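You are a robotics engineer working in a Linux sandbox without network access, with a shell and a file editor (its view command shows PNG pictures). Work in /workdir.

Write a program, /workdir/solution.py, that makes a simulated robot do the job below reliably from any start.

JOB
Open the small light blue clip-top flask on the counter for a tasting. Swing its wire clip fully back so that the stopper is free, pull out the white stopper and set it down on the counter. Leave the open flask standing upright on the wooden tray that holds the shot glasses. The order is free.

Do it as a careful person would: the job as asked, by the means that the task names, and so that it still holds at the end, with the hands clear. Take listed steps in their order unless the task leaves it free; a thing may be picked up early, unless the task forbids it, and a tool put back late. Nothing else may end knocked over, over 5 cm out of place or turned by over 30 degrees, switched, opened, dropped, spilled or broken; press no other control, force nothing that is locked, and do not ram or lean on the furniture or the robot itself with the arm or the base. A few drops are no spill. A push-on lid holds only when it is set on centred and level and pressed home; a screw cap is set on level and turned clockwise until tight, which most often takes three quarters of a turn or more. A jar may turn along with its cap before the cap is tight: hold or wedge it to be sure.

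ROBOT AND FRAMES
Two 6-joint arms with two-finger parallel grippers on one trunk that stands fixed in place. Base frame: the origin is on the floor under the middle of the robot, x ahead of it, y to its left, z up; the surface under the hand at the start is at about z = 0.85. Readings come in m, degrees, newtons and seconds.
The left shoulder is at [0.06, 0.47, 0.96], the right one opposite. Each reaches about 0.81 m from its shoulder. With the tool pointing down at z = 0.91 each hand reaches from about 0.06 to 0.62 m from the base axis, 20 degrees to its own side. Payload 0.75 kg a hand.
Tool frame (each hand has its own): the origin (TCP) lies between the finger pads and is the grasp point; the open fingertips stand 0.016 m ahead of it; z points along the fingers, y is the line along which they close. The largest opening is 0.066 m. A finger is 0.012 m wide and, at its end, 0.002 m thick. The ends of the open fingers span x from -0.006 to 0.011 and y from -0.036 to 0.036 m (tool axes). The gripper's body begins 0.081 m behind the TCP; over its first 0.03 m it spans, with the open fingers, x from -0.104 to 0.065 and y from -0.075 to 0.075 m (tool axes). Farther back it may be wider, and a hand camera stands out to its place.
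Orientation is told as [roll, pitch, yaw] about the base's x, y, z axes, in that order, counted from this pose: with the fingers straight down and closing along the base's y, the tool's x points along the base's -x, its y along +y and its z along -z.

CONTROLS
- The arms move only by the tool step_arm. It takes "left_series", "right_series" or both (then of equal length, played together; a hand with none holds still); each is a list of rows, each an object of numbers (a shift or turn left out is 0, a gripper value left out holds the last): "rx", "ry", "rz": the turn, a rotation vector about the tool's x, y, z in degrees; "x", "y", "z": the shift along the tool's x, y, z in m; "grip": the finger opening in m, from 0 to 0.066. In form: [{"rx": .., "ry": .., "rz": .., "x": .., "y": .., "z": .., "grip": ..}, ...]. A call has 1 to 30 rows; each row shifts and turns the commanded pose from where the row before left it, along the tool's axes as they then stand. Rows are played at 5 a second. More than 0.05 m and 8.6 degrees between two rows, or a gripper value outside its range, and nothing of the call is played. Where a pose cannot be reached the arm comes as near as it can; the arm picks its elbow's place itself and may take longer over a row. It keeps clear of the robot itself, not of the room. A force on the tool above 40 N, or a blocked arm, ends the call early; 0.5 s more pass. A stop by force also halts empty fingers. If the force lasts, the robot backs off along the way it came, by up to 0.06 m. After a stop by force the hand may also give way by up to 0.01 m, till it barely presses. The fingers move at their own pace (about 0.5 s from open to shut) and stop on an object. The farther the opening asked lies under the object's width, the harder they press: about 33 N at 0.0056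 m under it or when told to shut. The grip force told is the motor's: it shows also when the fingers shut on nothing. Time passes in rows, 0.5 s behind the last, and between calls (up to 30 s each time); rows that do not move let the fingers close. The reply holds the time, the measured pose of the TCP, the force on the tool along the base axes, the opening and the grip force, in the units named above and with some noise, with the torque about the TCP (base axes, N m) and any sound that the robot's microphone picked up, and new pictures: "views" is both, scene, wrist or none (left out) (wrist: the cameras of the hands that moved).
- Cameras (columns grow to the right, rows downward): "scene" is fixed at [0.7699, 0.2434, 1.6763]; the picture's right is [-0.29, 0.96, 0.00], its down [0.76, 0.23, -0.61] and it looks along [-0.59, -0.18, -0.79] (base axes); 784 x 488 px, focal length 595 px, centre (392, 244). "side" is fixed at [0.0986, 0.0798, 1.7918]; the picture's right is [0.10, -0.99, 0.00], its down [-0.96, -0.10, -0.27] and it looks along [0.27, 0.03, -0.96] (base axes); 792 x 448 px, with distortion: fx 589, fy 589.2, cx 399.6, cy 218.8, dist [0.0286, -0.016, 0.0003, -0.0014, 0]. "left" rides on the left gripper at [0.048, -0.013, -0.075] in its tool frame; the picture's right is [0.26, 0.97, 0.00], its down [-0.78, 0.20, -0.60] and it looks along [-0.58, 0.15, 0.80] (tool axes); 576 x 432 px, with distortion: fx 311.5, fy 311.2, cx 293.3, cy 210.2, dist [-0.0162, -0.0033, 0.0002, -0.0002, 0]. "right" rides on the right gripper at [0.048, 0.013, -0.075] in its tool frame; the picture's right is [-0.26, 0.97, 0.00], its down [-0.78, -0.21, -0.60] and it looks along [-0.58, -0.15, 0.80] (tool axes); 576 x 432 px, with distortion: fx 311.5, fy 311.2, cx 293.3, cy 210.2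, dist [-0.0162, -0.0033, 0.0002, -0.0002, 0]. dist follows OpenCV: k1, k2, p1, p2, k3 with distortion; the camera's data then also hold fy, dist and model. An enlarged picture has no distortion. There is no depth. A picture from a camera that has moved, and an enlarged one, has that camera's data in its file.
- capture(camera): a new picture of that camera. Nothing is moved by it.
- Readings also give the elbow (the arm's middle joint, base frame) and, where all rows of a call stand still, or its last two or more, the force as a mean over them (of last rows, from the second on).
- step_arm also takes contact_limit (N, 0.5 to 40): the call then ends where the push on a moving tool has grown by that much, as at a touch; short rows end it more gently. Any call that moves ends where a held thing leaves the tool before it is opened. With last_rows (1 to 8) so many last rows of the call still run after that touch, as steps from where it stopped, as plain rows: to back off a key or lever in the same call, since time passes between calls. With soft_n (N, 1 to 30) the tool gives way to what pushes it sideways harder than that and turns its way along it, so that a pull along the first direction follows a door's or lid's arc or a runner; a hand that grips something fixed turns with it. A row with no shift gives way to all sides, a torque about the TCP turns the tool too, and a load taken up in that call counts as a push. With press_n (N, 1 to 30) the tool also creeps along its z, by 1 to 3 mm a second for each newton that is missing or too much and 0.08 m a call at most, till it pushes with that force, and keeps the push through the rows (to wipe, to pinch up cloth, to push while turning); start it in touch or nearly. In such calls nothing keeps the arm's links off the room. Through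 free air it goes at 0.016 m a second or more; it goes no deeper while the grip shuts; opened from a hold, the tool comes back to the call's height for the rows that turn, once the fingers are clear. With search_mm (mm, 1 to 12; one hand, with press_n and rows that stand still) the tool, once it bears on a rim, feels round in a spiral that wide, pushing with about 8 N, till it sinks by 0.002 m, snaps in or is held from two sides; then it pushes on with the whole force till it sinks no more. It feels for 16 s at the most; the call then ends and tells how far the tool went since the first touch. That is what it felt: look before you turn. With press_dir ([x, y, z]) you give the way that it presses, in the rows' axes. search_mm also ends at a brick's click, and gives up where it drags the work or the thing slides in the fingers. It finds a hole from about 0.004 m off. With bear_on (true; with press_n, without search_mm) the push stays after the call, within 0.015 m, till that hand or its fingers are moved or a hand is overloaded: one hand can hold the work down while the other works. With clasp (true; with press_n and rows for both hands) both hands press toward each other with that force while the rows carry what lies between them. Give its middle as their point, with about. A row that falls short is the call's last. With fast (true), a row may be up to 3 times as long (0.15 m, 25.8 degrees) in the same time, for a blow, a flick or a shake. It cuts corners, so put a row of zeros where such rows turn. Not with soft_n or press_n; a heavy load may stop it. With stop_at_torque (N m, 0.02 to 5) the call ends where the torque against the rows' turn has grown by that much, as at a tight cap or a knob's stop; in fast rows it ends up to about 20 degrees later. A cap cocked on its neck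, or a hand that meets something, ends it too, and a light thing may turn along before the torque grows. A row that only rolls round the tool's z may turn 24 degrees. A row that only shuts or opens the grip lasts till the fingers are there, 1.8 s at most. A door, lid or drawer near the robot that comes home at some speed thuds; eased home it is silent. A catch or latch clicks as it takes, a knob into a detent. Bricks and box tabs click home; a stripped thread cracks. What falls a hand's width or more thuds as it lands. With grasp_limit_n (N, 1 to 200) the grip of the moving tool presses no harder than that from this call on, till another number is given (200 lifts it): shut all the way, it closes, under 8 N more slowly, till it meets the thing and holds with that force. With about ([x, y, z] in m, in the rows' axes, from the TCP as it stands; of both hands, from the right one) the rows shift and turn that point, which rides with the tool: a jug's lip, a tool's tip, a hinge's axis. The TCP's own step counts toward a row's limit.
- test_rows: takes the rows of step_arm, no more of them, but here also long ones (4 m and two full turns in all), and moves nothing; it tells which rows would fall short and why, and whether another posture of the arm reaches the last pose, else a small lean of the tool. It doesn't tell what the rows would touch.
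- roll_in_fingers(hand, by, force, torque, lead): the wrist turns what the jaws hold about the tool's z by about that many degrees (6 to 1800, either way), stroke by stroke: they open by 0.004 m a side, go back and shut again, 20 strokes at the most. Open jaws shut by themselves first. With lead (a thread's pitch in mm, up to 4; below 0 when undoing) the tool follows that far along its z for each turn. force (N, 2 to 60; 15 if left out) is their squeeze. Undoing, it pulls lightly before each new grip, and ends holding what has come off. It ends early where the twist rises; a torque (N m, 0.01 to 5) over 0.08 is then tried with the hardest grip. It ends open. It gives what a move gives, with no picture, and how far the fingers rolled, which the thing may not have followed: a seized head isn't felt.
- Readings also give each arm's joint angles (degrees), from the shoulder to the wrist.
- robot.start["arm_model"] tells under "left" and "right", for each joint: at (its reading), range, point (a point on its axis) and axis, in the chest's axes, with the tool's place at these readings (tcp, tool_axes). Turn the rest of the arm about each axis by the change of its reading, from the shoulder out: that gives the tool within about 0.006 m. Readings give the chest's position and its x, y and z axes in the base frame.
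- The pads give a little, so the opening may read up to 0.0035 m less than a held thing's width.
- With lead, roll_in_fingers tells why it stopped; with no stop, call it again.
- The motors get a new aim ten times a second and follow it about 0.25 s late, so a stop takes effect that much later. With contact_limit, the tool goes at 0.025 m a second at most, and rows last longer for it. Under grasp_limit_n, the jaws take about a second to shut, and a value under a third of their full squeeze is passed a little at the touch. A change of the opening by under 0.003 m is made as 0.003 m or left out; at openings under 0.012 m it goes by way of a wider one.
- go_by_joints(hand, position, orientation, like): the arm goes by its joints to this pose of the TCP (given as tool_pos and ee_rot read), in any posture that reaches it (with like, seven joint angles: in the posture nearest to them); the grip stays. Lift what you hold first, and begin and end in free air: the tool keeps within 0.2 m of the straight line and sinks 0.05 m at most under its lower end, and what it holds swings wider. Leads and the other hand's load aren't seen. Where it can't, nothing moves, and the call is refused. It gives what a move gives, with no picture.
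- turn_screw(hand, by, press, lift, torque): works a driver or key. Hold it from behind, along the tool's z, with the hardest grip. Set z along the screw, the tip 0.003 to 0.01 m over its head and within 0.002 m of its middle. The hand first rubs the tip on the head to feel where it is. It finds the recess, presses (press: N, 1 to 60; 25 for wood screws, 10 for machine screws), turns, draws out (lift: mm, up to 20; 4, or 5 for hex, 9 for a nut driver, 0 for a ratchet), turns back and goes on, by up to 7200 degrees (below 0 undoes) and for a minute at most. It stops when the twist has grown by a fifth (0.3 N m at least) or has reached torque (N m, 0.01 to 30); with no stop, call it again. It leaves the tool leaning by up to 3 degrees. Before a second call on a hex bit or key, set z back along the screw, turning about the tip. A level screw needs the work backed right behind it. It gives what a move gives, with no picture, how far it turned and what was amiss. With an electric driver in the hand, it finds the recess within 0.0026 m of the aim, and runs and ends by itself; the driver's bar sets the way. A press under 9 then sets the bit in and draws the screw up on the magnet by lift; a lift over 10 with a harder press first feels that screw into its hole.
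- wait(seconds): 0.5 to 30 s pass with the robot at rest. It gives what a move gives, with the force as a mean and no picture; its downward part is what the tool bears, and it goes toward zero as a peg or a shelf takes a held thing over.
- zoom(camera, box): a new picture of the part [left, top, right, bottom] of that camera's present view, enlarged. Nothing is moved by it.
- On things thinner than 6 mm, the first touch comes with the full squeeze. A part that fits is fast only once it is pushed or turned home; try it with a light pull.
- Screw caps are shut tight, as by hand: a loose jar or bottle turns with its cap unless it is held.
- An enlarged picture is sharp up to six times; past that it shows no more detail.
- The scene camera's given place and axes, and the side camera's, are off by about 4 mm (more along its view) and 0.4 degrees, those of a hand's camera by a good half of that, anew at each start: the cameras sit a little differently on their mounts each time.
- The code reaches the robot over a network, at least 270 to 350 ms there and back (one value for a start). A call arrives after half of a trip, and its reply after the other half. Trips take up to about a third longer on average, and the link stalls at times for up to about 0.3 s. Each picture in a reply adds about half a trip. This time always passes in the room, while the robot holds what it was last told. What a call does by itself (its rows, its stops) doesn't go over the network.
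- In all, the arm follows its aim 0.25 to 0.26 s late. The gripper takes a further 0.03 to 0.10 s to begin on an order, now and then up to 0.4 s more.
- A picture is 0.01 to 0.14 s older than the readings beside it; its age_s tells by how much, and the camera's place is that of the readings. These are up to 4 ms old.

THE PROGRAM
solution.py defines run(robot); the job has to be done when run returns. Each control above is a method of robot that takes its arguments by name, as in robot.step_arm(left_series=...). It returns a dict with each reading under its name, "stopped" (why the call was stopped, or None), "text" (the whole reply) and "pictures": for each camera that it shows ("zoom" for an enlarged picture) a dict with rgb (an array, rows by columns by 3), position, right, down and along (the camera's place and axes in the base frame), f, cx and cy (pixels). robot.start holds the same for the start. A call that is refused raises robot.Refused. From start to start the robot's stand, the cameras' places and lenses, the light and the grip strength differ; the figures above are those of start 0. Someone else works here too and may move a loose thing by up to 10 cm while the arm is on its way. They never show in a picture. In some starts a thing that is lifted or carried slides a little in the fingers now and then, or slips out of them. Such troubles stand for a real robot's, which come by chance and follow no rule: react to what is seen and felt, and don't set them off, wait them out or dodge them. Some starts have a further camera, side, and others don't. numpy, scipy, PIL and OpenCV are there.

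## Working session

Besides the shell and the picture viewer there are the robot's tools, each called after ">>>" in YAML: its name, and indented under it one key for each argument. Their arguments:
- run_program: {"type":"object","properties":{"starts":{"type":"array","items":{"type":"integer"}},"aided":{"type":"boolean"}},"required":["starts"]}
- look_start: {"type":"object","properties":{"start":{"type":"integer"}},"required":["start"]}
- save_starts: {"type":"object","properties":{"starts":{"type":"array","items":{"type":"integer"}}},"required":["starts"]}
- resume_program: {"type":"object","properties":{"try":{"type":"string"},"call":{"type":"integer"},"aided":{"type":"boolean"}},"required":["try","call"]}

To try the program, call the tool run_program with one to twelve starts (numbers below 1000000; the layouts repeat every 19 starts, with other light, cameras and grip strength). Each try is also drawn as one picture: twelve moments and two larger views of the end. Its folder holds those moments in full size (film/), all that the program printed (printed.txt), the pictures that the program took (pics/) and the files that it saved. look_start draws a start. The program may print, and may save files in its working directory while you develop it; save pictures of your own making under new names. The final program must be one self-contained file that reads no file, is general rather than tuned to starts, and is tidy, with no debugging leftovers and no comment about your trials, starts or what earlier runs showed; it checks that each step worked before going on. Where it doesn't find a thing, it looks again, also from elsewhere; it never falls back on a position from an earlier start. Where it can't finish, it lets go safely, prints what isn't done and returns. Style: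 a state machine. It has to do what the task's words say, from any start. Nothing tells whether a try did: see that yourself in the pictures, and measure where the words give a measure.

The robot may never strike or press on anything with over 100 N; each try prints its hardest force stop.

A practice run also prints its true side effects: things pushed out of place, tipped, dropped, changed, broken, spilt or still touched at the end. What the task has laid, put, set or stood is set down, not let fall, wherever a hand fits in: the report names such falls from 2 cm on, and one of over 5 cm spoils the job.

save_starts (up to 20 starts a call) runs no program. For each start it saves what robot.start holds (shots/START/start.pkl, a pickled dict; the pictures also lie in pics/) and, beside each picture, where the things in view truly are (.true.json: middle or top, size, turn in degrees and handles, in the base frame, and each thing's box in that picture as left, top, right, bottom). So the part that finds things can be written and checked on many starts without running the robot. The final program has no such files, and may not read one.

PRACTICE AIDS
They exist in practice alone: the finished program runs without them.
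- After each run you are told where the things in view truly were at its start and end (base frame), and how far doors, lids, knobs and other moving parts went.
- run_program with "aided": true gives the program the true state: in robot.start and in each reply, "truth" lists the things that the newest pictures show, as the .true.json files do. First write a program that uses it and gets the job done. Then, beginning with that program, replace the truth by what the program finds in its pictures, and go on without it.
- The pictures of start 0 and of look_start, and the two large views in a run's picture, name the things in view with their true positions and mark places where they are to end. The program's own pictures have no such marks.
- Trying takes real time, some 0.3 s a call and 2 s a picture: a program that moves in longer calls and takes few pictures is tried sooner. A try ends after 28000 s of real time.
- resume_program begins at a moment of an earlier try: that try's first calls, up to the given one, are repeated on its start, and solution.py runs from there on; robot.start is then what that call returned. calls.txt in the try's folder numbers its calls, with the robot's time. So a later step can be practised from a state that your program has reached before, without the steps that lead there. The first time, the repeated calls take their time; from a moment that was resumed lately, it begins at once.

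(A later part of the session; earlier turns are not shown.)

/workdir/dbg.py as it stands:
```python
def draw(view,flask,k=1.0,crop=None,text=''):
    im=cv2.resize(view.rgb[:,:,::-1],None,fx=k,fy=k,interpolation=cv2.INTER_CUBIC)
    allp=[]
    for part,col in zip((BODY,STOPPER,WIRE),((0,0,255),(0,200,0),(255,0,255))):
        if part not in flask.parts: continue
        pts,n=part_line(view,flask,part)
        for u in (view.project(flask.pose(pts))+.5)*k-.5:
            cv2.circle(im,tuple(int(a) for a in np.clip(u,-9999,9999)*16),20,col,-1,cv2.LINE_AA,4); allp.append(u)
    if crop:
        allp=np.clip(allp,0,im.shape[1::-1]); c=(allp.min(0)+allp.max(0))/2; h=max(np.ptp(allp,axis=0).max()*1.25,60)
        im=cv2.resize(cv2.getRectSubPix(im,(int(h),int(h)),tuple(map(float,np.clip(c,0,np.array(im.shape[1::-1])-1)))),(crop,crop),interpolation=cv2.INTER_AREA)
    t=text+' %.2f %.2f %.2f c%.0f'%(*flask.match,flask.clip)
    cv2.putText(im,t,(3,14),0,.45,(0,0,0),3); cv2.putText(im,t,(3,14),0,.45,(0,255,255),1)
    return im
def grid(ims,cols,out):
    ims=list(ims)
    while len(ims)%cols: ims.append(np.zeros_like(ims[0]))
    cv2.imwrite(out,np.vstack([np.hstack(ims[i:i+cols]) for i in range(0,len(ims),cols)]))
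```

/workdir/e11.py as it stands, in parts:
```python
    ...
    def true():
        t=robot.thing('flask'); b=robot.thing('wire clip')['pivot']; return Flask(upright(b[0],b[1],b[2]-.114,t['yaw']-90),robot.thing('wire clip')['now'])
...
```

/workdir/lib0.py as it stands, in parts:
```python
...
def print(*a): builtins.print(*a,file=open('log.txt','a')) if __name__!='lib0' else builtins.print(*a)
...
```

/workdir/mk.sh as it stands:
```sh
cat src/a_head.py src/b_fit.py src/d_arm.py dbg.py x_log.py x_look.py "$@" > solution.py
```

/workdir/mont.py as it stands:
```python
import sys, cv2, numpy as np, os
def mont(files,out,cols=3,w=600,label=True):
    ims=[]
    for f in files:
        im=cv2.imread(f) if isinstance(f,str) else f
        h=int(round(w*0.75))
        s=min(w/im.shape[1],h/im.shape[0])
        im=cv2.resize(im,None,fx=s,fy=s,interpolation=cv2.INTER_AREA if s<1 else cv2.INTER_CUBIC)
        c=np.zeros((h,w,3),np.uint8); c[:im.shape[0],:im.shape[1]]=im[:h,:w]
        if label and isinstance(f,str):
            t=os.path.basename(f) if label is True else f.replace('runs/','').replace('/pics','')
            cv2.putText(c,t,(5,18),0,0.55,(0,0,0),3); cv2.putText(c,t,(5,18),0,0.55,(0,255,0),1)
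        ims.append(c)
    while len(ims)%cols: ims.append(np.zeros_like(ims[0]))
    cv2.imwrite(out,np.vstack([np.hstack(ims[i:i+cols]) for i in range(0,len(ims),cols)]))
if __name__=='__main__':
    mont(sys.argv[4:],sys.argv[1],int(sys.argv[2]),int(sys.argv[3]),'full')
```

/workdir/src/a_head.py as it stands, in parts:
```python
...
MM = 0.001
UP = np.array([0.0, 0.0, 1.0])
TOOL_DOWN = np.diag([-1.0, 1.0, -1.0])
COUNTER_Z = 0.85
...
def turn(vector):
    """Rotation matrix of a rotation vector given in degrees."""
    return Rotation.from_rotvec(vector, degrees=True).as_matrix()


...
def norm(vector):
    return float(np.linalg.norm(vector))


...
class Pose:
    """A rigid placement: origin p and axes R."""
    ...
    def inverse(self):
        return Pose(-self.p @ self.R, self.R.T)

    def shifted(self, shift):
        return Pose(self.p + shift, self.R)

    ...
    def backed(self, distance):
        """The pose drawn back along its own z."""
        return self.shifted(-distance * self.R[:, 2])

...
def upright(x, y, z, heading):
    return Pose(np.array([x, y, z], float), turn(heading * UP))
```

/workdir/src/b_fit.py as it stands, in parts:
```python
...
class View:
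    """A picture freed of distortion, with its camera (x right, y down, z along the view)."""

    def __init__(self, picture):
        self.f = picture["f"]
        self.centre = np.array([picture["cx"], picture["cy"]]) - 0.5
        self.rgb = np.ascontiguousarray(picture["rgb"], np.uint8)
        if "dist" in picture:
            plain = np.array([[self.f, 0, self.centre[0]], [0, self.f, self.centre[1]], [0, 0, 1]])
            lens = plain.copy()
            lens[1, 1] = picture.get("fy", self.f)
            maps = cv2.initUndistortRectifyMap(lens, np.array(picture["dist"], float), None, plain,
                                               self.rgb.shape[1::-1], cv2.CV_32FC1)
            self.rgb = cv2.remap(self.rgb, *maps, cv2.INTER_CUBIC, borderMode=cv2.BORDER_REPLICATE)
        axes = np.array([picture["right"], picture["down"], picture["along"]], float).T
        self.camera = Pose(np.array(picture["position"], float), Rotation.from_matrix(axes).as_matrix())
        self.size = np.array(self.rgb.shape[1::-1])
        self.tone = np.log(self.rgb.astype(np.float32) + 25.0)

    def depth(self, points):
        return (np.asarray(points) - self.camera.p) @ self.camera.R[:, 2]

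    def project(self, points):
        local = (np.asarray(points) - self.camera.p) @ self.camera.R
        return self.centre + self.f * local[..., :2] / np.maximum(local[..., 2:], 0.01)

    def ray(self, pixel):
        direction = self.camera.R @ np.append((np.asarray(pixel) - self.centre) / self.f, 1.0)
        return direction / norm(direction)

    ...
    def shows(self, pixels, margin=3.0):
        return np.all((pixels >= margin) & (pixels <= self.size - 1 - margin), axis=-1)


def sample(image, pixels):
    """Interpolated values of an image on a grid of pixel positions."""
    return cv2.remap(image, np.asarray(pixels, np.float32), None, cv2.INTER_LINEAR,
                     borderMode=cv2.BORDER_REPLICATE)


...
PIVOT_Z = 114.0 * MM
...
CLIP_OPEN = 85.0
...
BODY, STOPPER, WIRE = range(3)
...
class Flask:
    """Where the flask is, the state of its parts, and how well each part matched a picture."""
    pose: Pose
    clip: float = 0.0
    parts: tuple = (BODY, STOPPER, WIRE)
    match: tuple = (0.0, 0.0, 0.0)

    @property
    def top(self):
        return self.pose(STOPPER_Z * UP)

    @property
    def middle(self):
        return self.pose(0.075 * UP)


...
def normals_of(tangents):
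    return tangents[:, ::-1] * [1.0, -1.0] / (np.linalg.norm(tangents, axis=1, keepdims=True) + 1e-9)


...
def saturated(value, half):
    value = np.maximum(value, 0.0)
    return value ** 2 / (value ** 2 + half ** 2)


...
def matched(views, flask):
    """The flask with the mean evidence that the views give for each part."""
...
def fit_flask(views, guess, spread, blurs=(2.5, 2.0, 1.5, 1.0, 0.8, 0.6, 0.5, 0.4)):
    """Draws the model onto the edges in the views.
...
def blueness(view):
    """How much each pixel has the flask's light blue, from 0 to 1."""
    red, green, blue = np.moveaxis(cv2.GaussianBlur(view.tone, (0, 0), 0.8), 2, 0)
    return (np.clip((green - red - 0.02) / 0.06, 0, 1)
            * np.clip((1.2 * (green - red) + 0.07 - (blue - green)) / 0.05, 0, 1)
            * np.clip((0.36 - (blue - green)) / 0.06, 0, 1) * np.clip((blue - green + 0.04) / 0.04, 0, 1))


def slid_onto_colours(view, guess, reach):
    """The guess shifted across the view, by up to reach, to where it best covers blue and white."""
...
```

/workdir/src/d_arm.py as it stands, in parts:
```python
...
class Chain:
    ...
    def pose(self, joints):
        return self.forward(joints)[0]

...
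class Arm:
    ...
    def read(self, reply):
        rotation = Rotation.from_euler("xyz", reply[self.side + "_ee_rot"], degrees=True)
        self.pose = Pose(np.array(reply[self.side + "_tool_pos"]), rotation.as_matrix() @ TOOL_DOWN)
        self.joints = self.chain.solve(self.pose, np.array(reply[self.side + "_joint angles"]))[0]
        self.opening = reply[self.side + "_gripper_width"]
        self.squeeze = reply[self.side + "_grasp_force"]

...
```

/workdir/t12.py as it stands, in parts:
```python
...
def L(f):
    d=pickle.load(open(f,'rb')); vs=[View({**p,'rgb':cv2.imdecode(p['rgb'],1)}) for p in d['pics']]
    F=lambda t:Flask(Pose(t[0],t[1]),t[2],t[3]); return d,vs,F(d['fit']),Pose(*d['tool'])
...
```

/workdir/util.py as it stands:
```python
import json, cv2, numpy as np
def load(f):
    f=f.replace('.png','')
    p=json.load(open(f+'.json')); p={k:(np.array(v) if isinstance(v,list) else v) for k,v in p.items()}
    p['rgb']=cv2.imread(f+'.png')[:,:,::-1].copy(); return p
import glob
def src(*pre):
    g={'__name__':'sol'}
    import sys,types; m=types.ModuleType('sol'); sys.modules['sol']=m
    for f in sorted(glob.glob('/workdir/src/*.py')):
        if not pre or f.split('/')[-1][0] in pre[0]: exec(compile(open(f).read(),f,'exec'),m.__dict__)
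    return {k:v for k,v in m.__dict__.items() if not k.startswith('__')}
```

View /workdir/tmp/m.png

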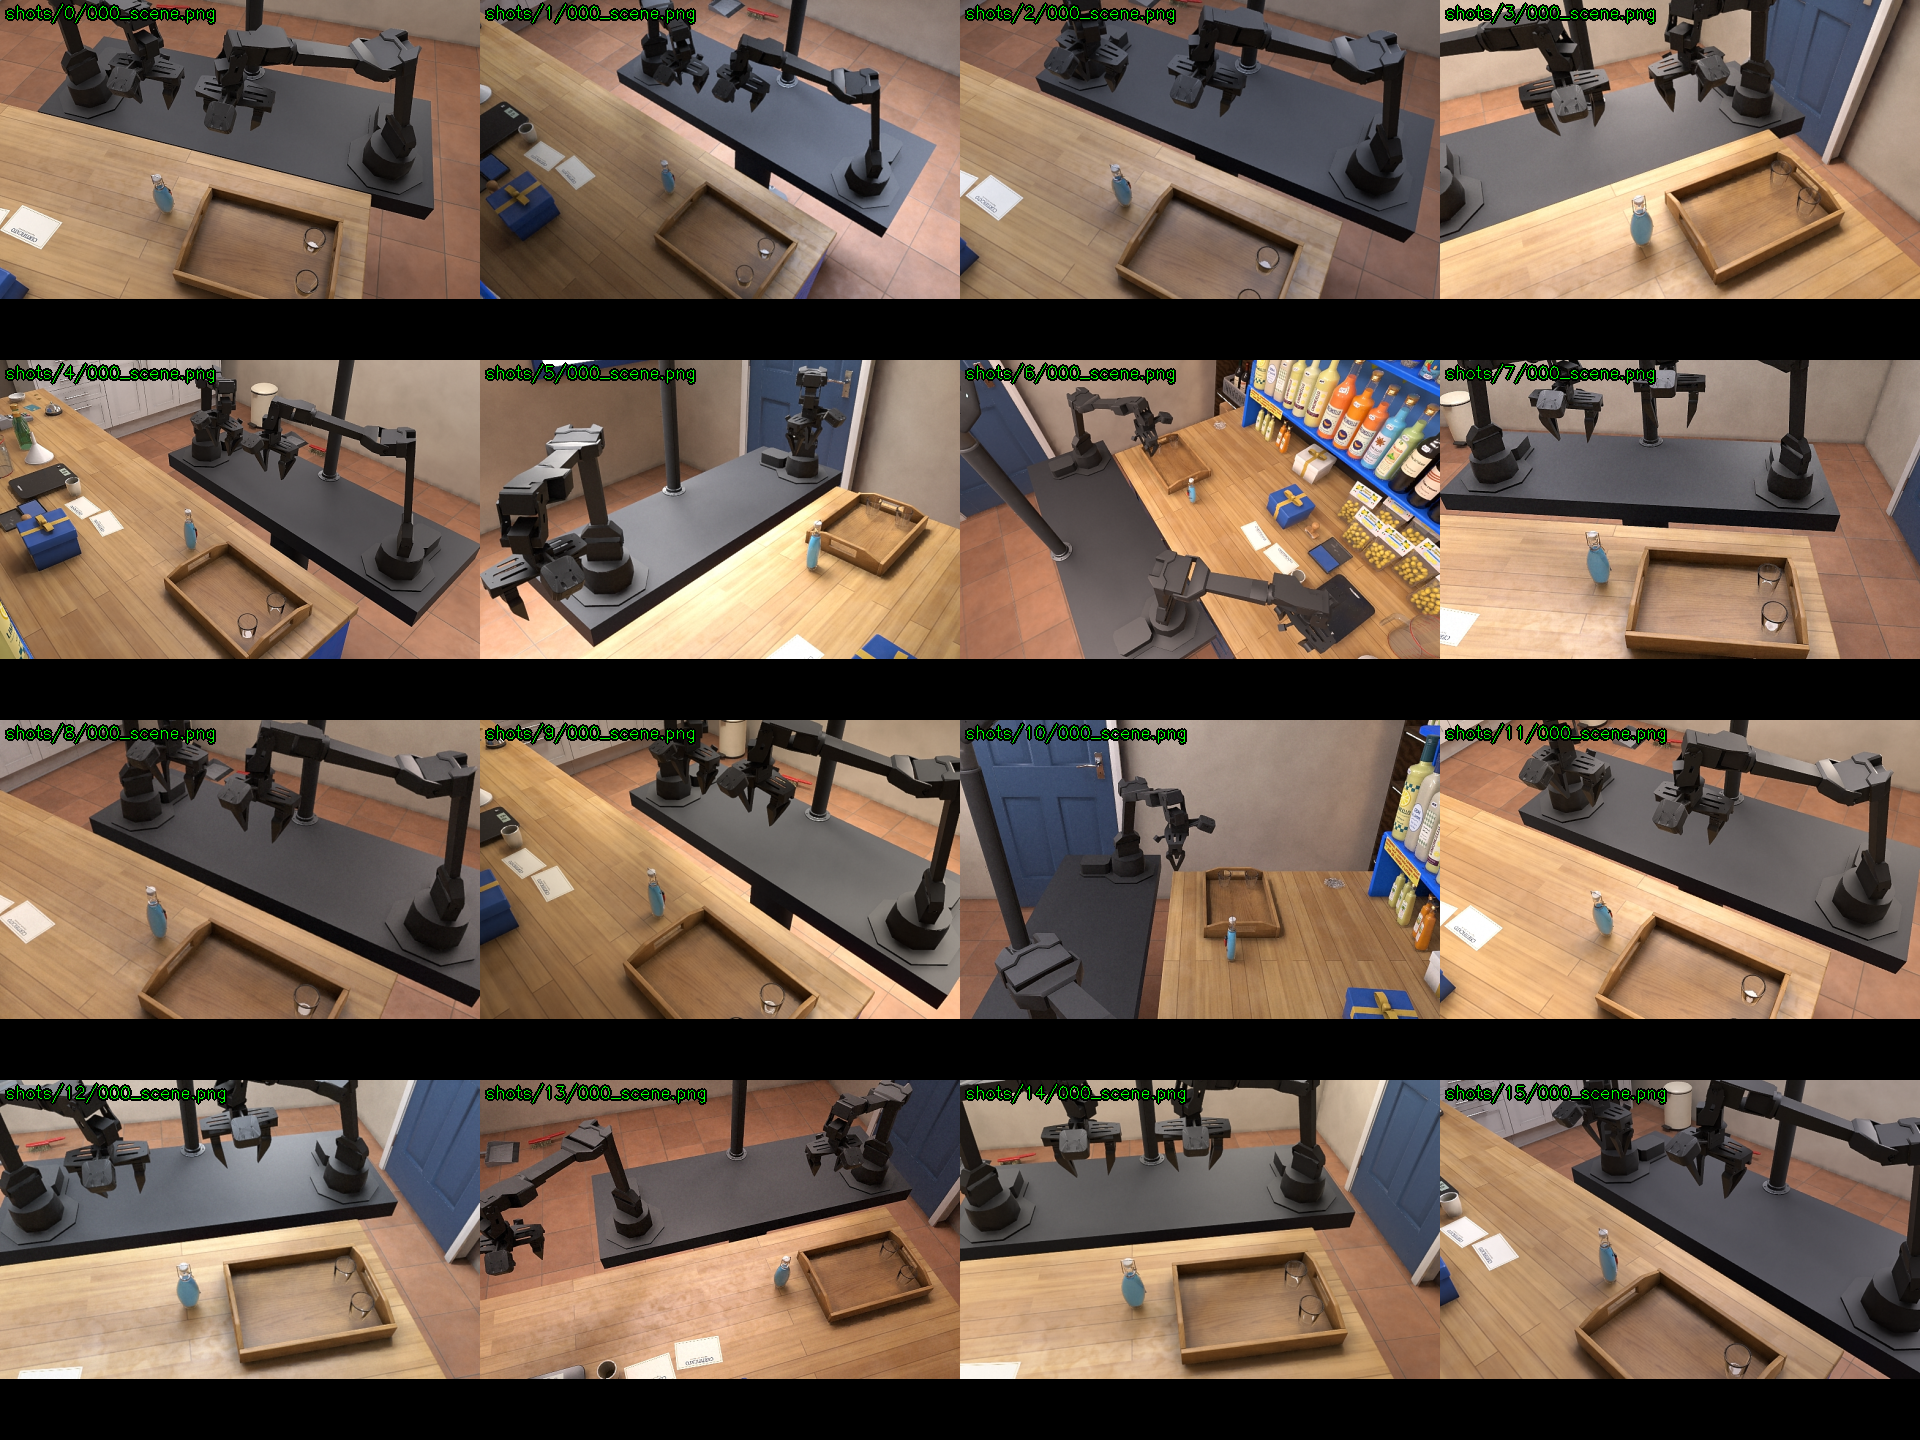

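```bash
cd /workdir && cat > src/c_find.py <<'EOF'
# ---------------------------------------------------------------- finding things

CELL = 2.0 * MM
COUNTER = np.stack(np.meshgrid(np.arange(0.1, 0.9, CELL), np.arange(-0.6, 0.7, CELL), [COUNTER_Z],
                               indexing="ij"), -1)[:, :, 0]
TRAY_HALF = np.array([0.114, 0.164])
TRAY_FLOOR = 0.009
TRAY_HEIGHT = 0.062
CHARM_POINTS = MM * np.array([[15.0, y, z] for y in (-8.0, -6.0, -4.0) for z in (46.0, 52.0, 58.0, 64.0)])
# Silhouettes of the open fingers for a camera on the tool's +y side.
FINGER_OUTLINES = MM * np.array([[[14.1, 41, -8], [9.1, 33, 13.9], [-1.5, 33, 14.9], [-3.7, 33, -10]],
                                 [[-9.2, -33, -10], [-3.4, -33, 18], [7.2, -33, 17.9], [13.2, -41, -8]]])


def mount_error(view, tool):
    """How far a hand's camera sits from its given place, in tool axes, told by the open fingers."""
    side = np.sign(tool.inverse()(view.camera.p)[1])
    edges = np.array([np.linspace(a, b, 14)[1:-1] for finger in FINGER_OUTLINES * [1.0, side, 1.0]
                      for a, b in zip(finger, finger[1:])])
    outward = side * normals_of(np.gradient(view.project(tool(edges)), axis=1).reshape(-1, 2))
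    cube = np.stack(np.meshgrid(*[np.linspace(-1.0, 1.0, 15)] * 3), -1).reshape(-1, 1, 3)
    error = np.zeros(3)
    for span, blur in ((9.0 * MM, 3.0), (3.0 * MM, 1.5), (1.0 * MM, 1.0)):
        red = cv2.GaussianBlur(view.rgb[..., 0].astype(np.float32), (0, 0), blur)
        pixels = view.project(tool(edges.reshape(-1, 3) - error - span * cube))
        contrast = (sample(red, pixels + blur * outward) - sample(red, pixels - blur * outward)).mean(axis=1)
        error = error + span * cube[contrast.argmax(), 0]
    return error if contrast.max() > 15.0 else np.zeros(3)


def seen_at(view, image, points):
    """Values of a one-channel image at a grid of places; 0 where the view does not show them."""
    pixels = view.project(points)
    return sample(image.astype(np.float32), pixels) * (view.shows(pixels) & (view.depth(points) > 0.03))


def best_cell(score):
    return COUNTER[np.unravel_index(score.argmax(), score.shape)]


def flask_map(view):
    """For each cell of the counter, how much the view looks as if the flask stood there."""
    blue = blueness(view)
    aside = np.cross(COUNTER - view.camera.p, UP)
    aside /= np.linalg.norm(aside, axis=2, keepdims=True) + 1e-9
    inside, around = ([seen_at(view, blue, COUNTER + MM * (z * UP + way * width * aside))
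                       for z in heights for way in (-1.0, 1.0)]
                      for width, heights in ((7.0, (20, 38, 56, 74, 92)), (34.0, (20, 56, 92, 130))))
    return np.mean(inside, axis=0) - 1.5 * np.mean(around, axis=0)


def charm_forward(view, flask):
    """The flask, turned half round if the red charm is not on its +x side."""
    both = flask.pose, flask.pose @ upright(0.0, 0.0, 0.0, 180.0)
    nearer, farther = sorted(both, key=lambda pose: norm(pose(CHARM_POINTS).mean(axis=0) - view.camera.p))
    red, green, blue = sample(view.tone, view.project(nearer(CHARM_POINTS))[None])[0].T
    return replace(flask, pose=nearer if np.mean(red - 2.0 * green + blue > 0.4) > 0.3 else farther)


def woodness(view):
    """How much each pixel has the colour of wood, from 0 to 1."""
    red, green, blue = np.moveaxis(cv2.GaussianBlur(view.tone, (0, 0), 1.0), 2, 0)
    return np.clip((red - green - 0.02) / 0.06, 0, 1) * np.clip((green - blue - 0.06) / 0.08, 0, 1)


def edge_map(view, height):
    """The edges on wood as seen from above, in complex numbers: strength, and twice the normal's heading."""
    places = COUNTER + height * UP
    tone = cv2.GaussianBlur(sample(view.tone[..., 1], view.project(places)), (0, 0), 0.8)
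    slope = np.gradient(tone, axis=0) + 1j * np.gradient(tone, axis=1)
    wood = cv2.erode(seen_at(view, woodness(view), places), np.ones((7, 7), np.uint8))
    return wood * saturated(np.abs(slope), 0.035) * np.exp(2j * np.angle(slope))


def find_tray(views):
    """The pose of the rectangle of wooden walls that the views show best, and how well they show it."""
    edges = sum(edge_map(view, 0.024) for view in views)
    steps = CELL * np.arange(-120, 121)
    offsets = np.stack(np.meshgrid(steps, steps, indexing="ij"), -1)
    found = []
    for heading in range(-90, 90, 3):
        beyond = np.abs(offsets @ turn(heading * UP)[:2, :2]) - TRAY_HALF
        across = (edges * np.exp(-2j * np.radians(heading))).real.astype(np.float32)
        walls = []
        for axis, sign in ((0, 1.0), (1, -1.0)):
            narrow, wide = (np.exp(-0.5 * (beyond[..., axis] / width) ** 2) * (beyond[..., 1 - axis] < 0.0)
                            for width in (0.011, 0.025))
            walls.append(cv2.filter2D(sign * across, -1, narrow / narrow.sum() - 0.7 * wide / wide.sum()))
        score = np.sqrt(np.maximum(walls[0], 0.0) * np.maximum(walls[1], 0.0))
        found.append((upright(*best_cell(score), heading), float(score.max())))
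    return max(found, key=lambda entry: entry[1])


EOF
cat > t15.py <<'EOF'
from util import *; globals().update(src('abcd')); exec(open('dbg.py').read())
import pickle,time,sys
np.set_printoptions(suppress=True,linewidth=200,precision=1)
for s in range(20):
    st=pickle.load(open('shots/%d/start.pkl'%s,'rb')); V={k:View(p) for k,p in st['pictures'].items()}
    tr=json.load(open(glob.glob('shots/%d/pics/*scene.true.json'%s)[0])); tr=tr if isinstance(tr,list) else tr.get('things',tr)
    T={t['name']:np.array(t['centre']) for t in tr}; f=T['bottle stopper']; t=f+[.04,.26,0]
    o=[s]
    for side in ('left','right'):
        tool=Pose(np.array(st[side+'_tool_pos']),Rotation.from_euler('xyz',st[side+'_ee_rot'],degrees=True).as_matrix()@TOOL_DOWN)
        if s<3: o.append(mount_error(V[side],tool)*1000)
    for c in ('scene','side'):
        m=flask_map(V[c]); o+=['%s %.2f %3.0f'%(c,m.max(),norm((best_cell(m)-f)[:2])*1000)]
    for cs in (['scene'],['side'],['left'],['scene','side']):
        t0=time.time(); p,q=find_tray([V[c] for c in cs]); o+=['| %.2f %3.0f %3.0f'%(q,norm((p.p-t)[:2])*1000,p.heading)]
    print(*o,'%.1fs'%(time.time()-t0))
EOF
python3 t15.py; python3 mont.py tmp/m.png 4 400 $(for s in 0 1 2 3 4 5 6 7 8 9 10 11; do echo shots/$s/pics/*side.png; done)
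```

```text
0 [0. 0. 0.] [0. 0. 0.] scene 1.00   6 side 0.85   6 | 0.19   6   0 | 0.13   6   0 | 0.16  30   0 | 0.32   6   0 1.3s
1 [0. 0. 0.] [0. 0. 0.] scene 1.00  24 side 0.99   4 | 0.19  20   0 | 0.28  10   0 | 0.09  24  -3 | 0.38  10   0 1.3s
2 [0. 0. 0.] [0. 0. 0.] scene 1.00  14 side 0.83   4 | 0.14  14   0 | 0.29  12   0 | 0.11  16  -3 | 0.37  10   0 1.4s
3 scene 1.00   8 side 0.90   8 | 0.20  38   0 | 0.23   4   0 | 0.16  18  -3 | 0.39   2   0 1.3s
4 scene 1.00   9 side 0.90   0 | 0.19  18   0 | 0.23  12   0 | 0.11   0   0 | 0.36   4   0 1.4s
5 scene 1.00  26 side 0.97  12 | 0.16  37   0 | 0.18  10   0 | 0.12   0   0 | 0.27  23  -3 1.4s
6 scene 1.00  14 side 0.90   4 | 0.15  17   0 | 0.19   8   0 | 0.17  10   0 | 0.33  12   0 1.4s
7 scene 1.00   7 side 0.55  14 | 0.22  13   0 | 0.29   9   0 | 0.11   7   0 | 0.46   6   0 1.3s
8 scene 1.00   6 side 0.90   8 | 0.15  10   0 | 0.17  11   0 | 0.13  30   0 | 0.28   4   0 1.3s
9 scene 1.00   8 side 0.71  14 | 0.15  10   0 | 0.28   8   0 | 0.09  23 -84 | 0.38   3   0 1.4s
10 scene 1.00  10 side 0.97   6 | 0.16  50   3 | 0.16   6   0 | 0.14   7   0 | 0.25  12   0 1.3s
11 scene 1.00   6 side 0.69   6 | 0.15   4   0 | 0.26  10   0 | 0.12  15   3 | 0.40   9   0 1.3s
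12 scene 1.00   4 side 0.97  10 | 0.21   4   0 | 0.16  10   0 | 0.15  23   0 | 0.34   4   0 1.3s
13 scene 0.82  16 side 0.45  20 | 0.19  17   0 | 0.27  11   0 | 0.14  13   0 | 0.42  22   0 1.3s
14 scene 1.00   2 side 0.83   4 | 0.22  11   0 | 0.26   6   0 | 0.12   2   6 | 0.43   0   0 1.3s
15 scene 1.00  14 side 0.65  10 | 0.13  17   0 | 0.27   6   0 | 0.12  19   0 | 0.36   4   0 1.3s
16 scene 1.00  12 side 0.43  18 | 0.14  15   0 | 0.28   6   0 | 0.11  30   0 | 0.35   4   0 1.3s
17 scene 1.00   7 side 0.88   8 | 0.16   4   0 | 0.27   4   0 | 0.12   0   3 | 0.42   0   0 1.3s
18 scene 1.00  11 side 0.79   7 | 0.22  11   0 | 0.27   4   0 | 0.11  23   0 | 0.46   3   0 1.3s
19 scene 1.00   2 side 0.88  11 | 0.16   8   0 | 0.24   8   0 | 0.17  33   0 | 0.37   4   0 1.4s
```

View /workdir/tmp/m.png

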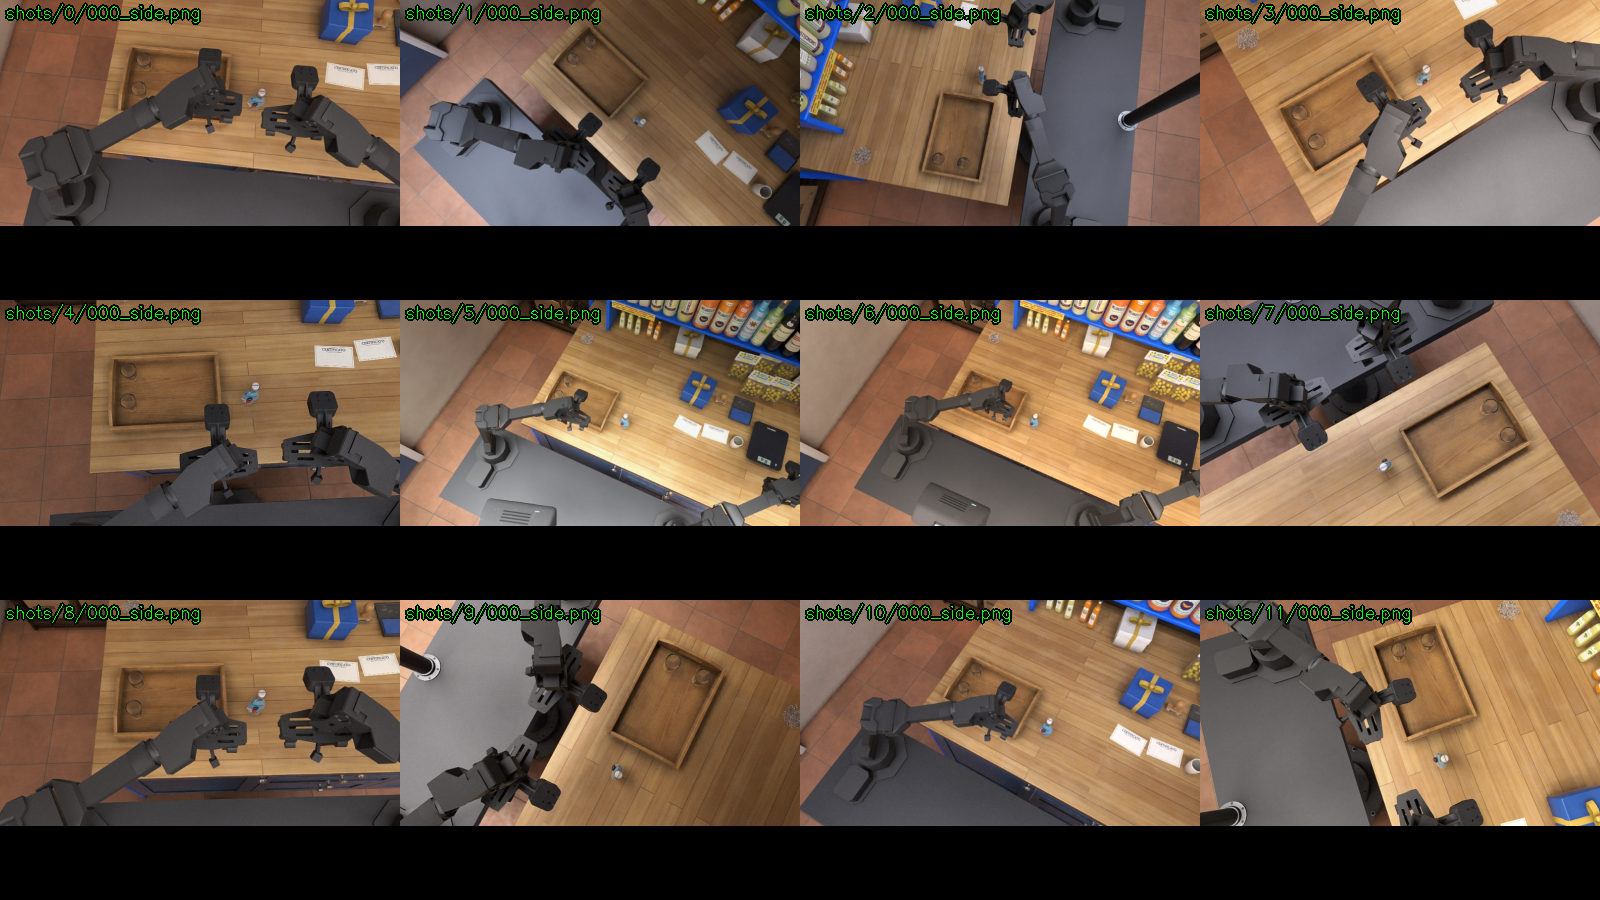

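```bash
cd /workdir && sed -i 's/outward = side \* normals_of/outward = -side * normals_of/; s/    return np.mean(inside, axis=0) - 1.5 \* np.mean(around, axis=0)/    return cv2.GaussianBlur(np.mean(inside, axis=0) - 1.5 * np.mean(around, axis=0), (0, 0), 2.0)/' src/c_find.py && cat > t16.py <<'EOF'
from util import *; globals().update(src('abcd')); exec(open('dbg.py').read())
import pickle,time,sys,sol
np.set_printoptions(suppress=True,linewidth=200,precision=1)
S=[]
for s in range(20):
    st=pickle.load(open('shots/%d/start.pkl'%s,'rb')); V={k:View(p) for k,p in st['pictures'].items()}
    tr=json.load(open(glob.glob('shots/%d/pics/*scene.true.json'%s)[0])); tr=tr if isinstance(tr,list) else tr.get('things',tr)
    T={t['name']:np.array(t['centre']) for t in tr}; f=T['bottle stopper']; t=f+[.04,.26,0]; S.append((V,f,t))
    for side in ('left','right'):
        tool=Pose(np.array(st[side+'_tool_pos']),Rotation.from_euler('xyz',st[side+'_ee_rot'],degrees=True).as_matrix()@TOOL_DOWN)
        if s in (0,1,11) and __name__=='__main__': print(mount_error(V[side],tool)*1000)
if __name__=='__main__':
  em=edge_map
  for hs in ((.024,),(.034,),(.042,),(.01,.042),(.006,.024,.042),(.02,.035,.05)):
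    sol.edge_map=lambda v,h:sum(em(v,k) for k in hs)/len(hs)
    r=[(find_tray([V['scene']]),t) for V,f,t in S]
    print(hs,[int(norm((p.p-t)[:2])*1000) for (p,q),t in r],'min q %.2f'%min(q for (p,q),t in r))
EOF
python3 t16.py
```

```text
[-1.1  1.1  1. ]
[ 2.3 -0.1 -1. ]
[ 4.  -2.1 -4.7]
[ 2.6 -0.7 -1. ]
[-1.6  0.4  5.7]
[-3.9 -2.1  6.3]
(0.024,) [6, 19, 14, 38, 18, 37, 17, 12, 9, 9, 50, 4, 3, 16, 10, 16, 15, 4, 10, 7] min q 0.13
(0.034,) [8, 18, 10, 0, 12, 49, 6, 2, 2, 5, 36, 8, 2, 8, 2, 8, 6, 2, 6, 2] min q 0.14
(0.042,) [11, 17, 7, 5, 11, 38, 0, 4, 4, 0, 25, 12, 8, 1, 2, 3, 2, 4, 7, 4] min q 0.14
(0.01, 0.042) [8, 18, 13, 30, 9, 38, 6, 4, 0, 2, 25, 14, 12, 6, 4, 2, 4, 4, 8, 0] min q 0.10
(0.006, 0.024, 0.042) [7, 18, 14, 32, 9, 48, 8, 2, 6, 5, 28, 12, 6, 11, 30, 7, 5, 2, 3, 5] min q 0.08
(0.02, 0.035, 0.05) [9, 16, 10, 39, 7, 32, 5, 2, 0, 2, 18, 16, 36, 5, 38, 4, 2, 4, 6, 2] min q 0.09
```

```bash
cd /workdir && mkdir -p old && cp -r src old/src_v1 && python3 - <<'EOF'
import re
p='src/c_find.py'; s=open(p).read()
s=s.replace('''    edges = sum(edge_map(view, 0.024) for view in views)
''','''    edges = [sum(edge_map(view, height) for view in views) for height in TRAY_RIMS]
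''').replace('''        across = (edges * np.exp(-2j * np.radians(heading))).real.astype(np.float32)
        walls = []
        for axis, sign in ((0, 1.0), (1, -1.0)):
''','''        walls = []
        for axis in (0, 1):
            across = (edges[axis] * np.exp(-2j * np.radians(heading + 90.0 * axis))).real.astype(np.float32)
''').replace('cv2.filter2D(sign * across','cv2.filter2D(across').replace('TRAY_FLOOR = 0.009\n','TRAY_RIMS = (0.040, 0.048)\nTRAY_FLOOR = 0.009\n')
s+='''def beyond_tray(tray, places):
    """How far places lie outside the tray's walls; negative inside."""
    return (np.abs(tray.inverse()(places)[..., :2]) - TRAY_HALF).max(axis=-1)


def free_spot(views, wish, allowed, height=0.0):
    """The allowed cell nearest to the wish that some view shows as bare wood."""
    places = COUNTER + height * UP
    clutters = []
    for view in views:
        clutter = np.abs(edge_map(view, height)) ** 3 + 1.0 - seen_at(view, woodness(view), places)
        clutters.append(cv2.GaussianBlur(clutter, (0, 0), 0.006 / CELL))
    clutter = cv2.GaussianBlur(np.min(clutters, axis=0), (0, 0), 0.02 / CELL)
    distance = np.linalg.norm((COUNTER - wish)[..., :2], axis=2)
    return best_cell(allowed * 10.0 - clutter - 0.6 * distance) + height * UP


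'''
open(p,'w').write(s)

p='src/b_fit.py'; s=open(p).read()
s=s.replace('''    def __init__(self, picture):
        self.f''','''    def __init__(self, picture, correction=0.0):
        self.f''').replace('''Pose(np.array(picture["position"], float), Rotation''','''Pose(np.add(picture["position"], correction), Rotation''')
s=s.replace('''    @property
    def middle(self):
        return self.pose(0.075 * UP)
''','''    @property
    def seen(self):
        return self.match[BODY] > 0.45 or (STOPPER in self.parts and self.match[STOPPER] > 0.35)
''')
s=s.rstrip()+'''


def rough_fit(view, guess, spread, reach):
    """The best fit from several starts, up to reach across the view."""
    sight = view.ray(view.project(guess.pose(PIVOT_Z * UP)))
    fits = []
    for depth in np.array([-1.2, 0.0, 1.2]) * spread[0] * MM:
        start = slid_onto_colours(view, replace(guess, pose=guess.pose.shifted(depth * sight)), reach)
        fits += [fit_flask([view], replace(start, pose=start.pose.backed(drop * MM)), spread) for drop in (-3, 0, 3)]
    return max(fits, key=lambda flask: sum(flask.match[part] for part in flask.parts))


def clip_angle(views, flask):
    """The clip's angle, sought over its whole travel, and how well the wire matches there."""
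    spread = np.array([0.5, 0.5, 0.5, 0.3, 0.3, 2.0, 4.0])
    fits = [fit_flask(views, replace(flask, clip=angle, parts=(WIRE,)), spread, (1.5, 1.0, 0.6, 0.4))
            for angle in np.linspace(0.0, CLIP_OPEN, 15)]
    best = max(fits, key=lambda fit: fit.match[WIRE])
    return best.clip, best.match[WIRE]


'''
open(p,'w').write(s)
EOF
cat > t17.py <<'EOF'
from t12 import *
import sys,time
for f in sorted(sum([glob.glob(a) for a in sys.argv[1:]],[])):
    d,vs,fl,tool=L(f); tr=[t['now'] for T in d['truth'] if T for t in T if 'wire' in t['name']]
    if d['tag']=='in' and hash(f)%4: continue
    t=time.time(); a,q=clip_angle(vs,fl); m=matched(vs,fl).match
    if tr and (tr[0]>1 or abs(a)>3): print(f[5:],d['side'][0],d['tag'],tr[:1],'%.1f q%.2f'%(a,q),np.round(m,2).tolist(),'%.1fs'%(time.time()-t))
EOF
python3 t17.py 'runs/016*/look*.pkl' 'runs/017*/look*.pkl'
```

```text
016_start3/look043.pkl l free [16.9] 17.0 q0.45 [0.69, 0.52, 0.45] 0.3s
016_start3/look047.pkl l low [16.9] 17.4 q0.45 [0.67, 0.65, 0.45] 0.3s
016_start3/look051.pkl l low [16.9] 17.5 q0.45 [0.71, 0.66, 0.45] 0.3s
016_start3/look054.pkl l low [16.9] 17.4 q0.44 [0.72, 0.66, 0.43] 0.3s
016_start3/look058.pkl l held [16.9] 17.1 q0.39 [0.74, 0.61, 0.38] 0.3s
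016_start3/look061.pkl r swing [16.9] 17.0 q0.33 [0.68, 0.6, 0.29] 0.3s
016_start3/look083.pkl r stopper [85.0] 87.4 q0.51 [0.52, 0.67, 0.47] 0.3s
016_start3/look086.pkl r stopper [85.0] 85.6 q0.52 [0.52, 0.56, 0.48] 0.3s
016_start3/look090.pkl r stopper [85.0] 85.4 q0.52 [0.49, 0.6, 0.49] 0.3s
017_start5/look049.pkl l free [14.3] 13.6 q0.51 [0.75, 0.48, 0.51] 0.3s
017_start5/look053.pkl l low [14.3] 15.2 q0.45 [0.8, 0.59, 0.45] 0.3s
017_start5/look058.pkl l low [14.3] 13.4 q0.47 [0.81, 0.57, 0.47] 0.3s
017_start5/look061.pkl l low [14.3] 13.3 q0.45 [0.8, 0.58, 0.44] 0.3s
017_start5/look065.pkl l held [14.3] 14.0 q0.44 [0.76, 0.58, 0.43] 0.3s
017_start5/look068.pkl r swing [14.3] 14.6 q0.47 [0.62, 0.67, 0.47] 0.3s
017_start5/look090.pkl r stopper [69.9] 70.8 q0.52 [0.47, 0.71, 0.5] 0.3s
017_start5/look093.pkl r stopper [69.8] 69.4 q0.52 [0.43, 0.63, 0.49] 0.3s
017_start5/look099.pkl r stopper [69.8] 70.5 q0.50 [0.5, 0.6, 0.5] 0.3s
017_start5/look102.pkl r stopper [69.6] 70.1 q0.53 [0.51, 0.63, 0.5] 0.3s
017_start7/look042.pkl l free [0.0] 4.8 q0.32 [0.77, 0.53, 0.31] 0.3s
017_start7/look050.pkl l low [0.0] 7.8 q0.29 [0.77, 0.59, 0.32] 0.3s
017_start7/look054.pkl l held [0.0] 5.3 q0.38 [0.72, 0.6, 0.37] 0.3s
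017_start8/look060.pkl l free [20.4] 20.5 q0.62 [0.8, 0.25, 0.61] 0.4s
```

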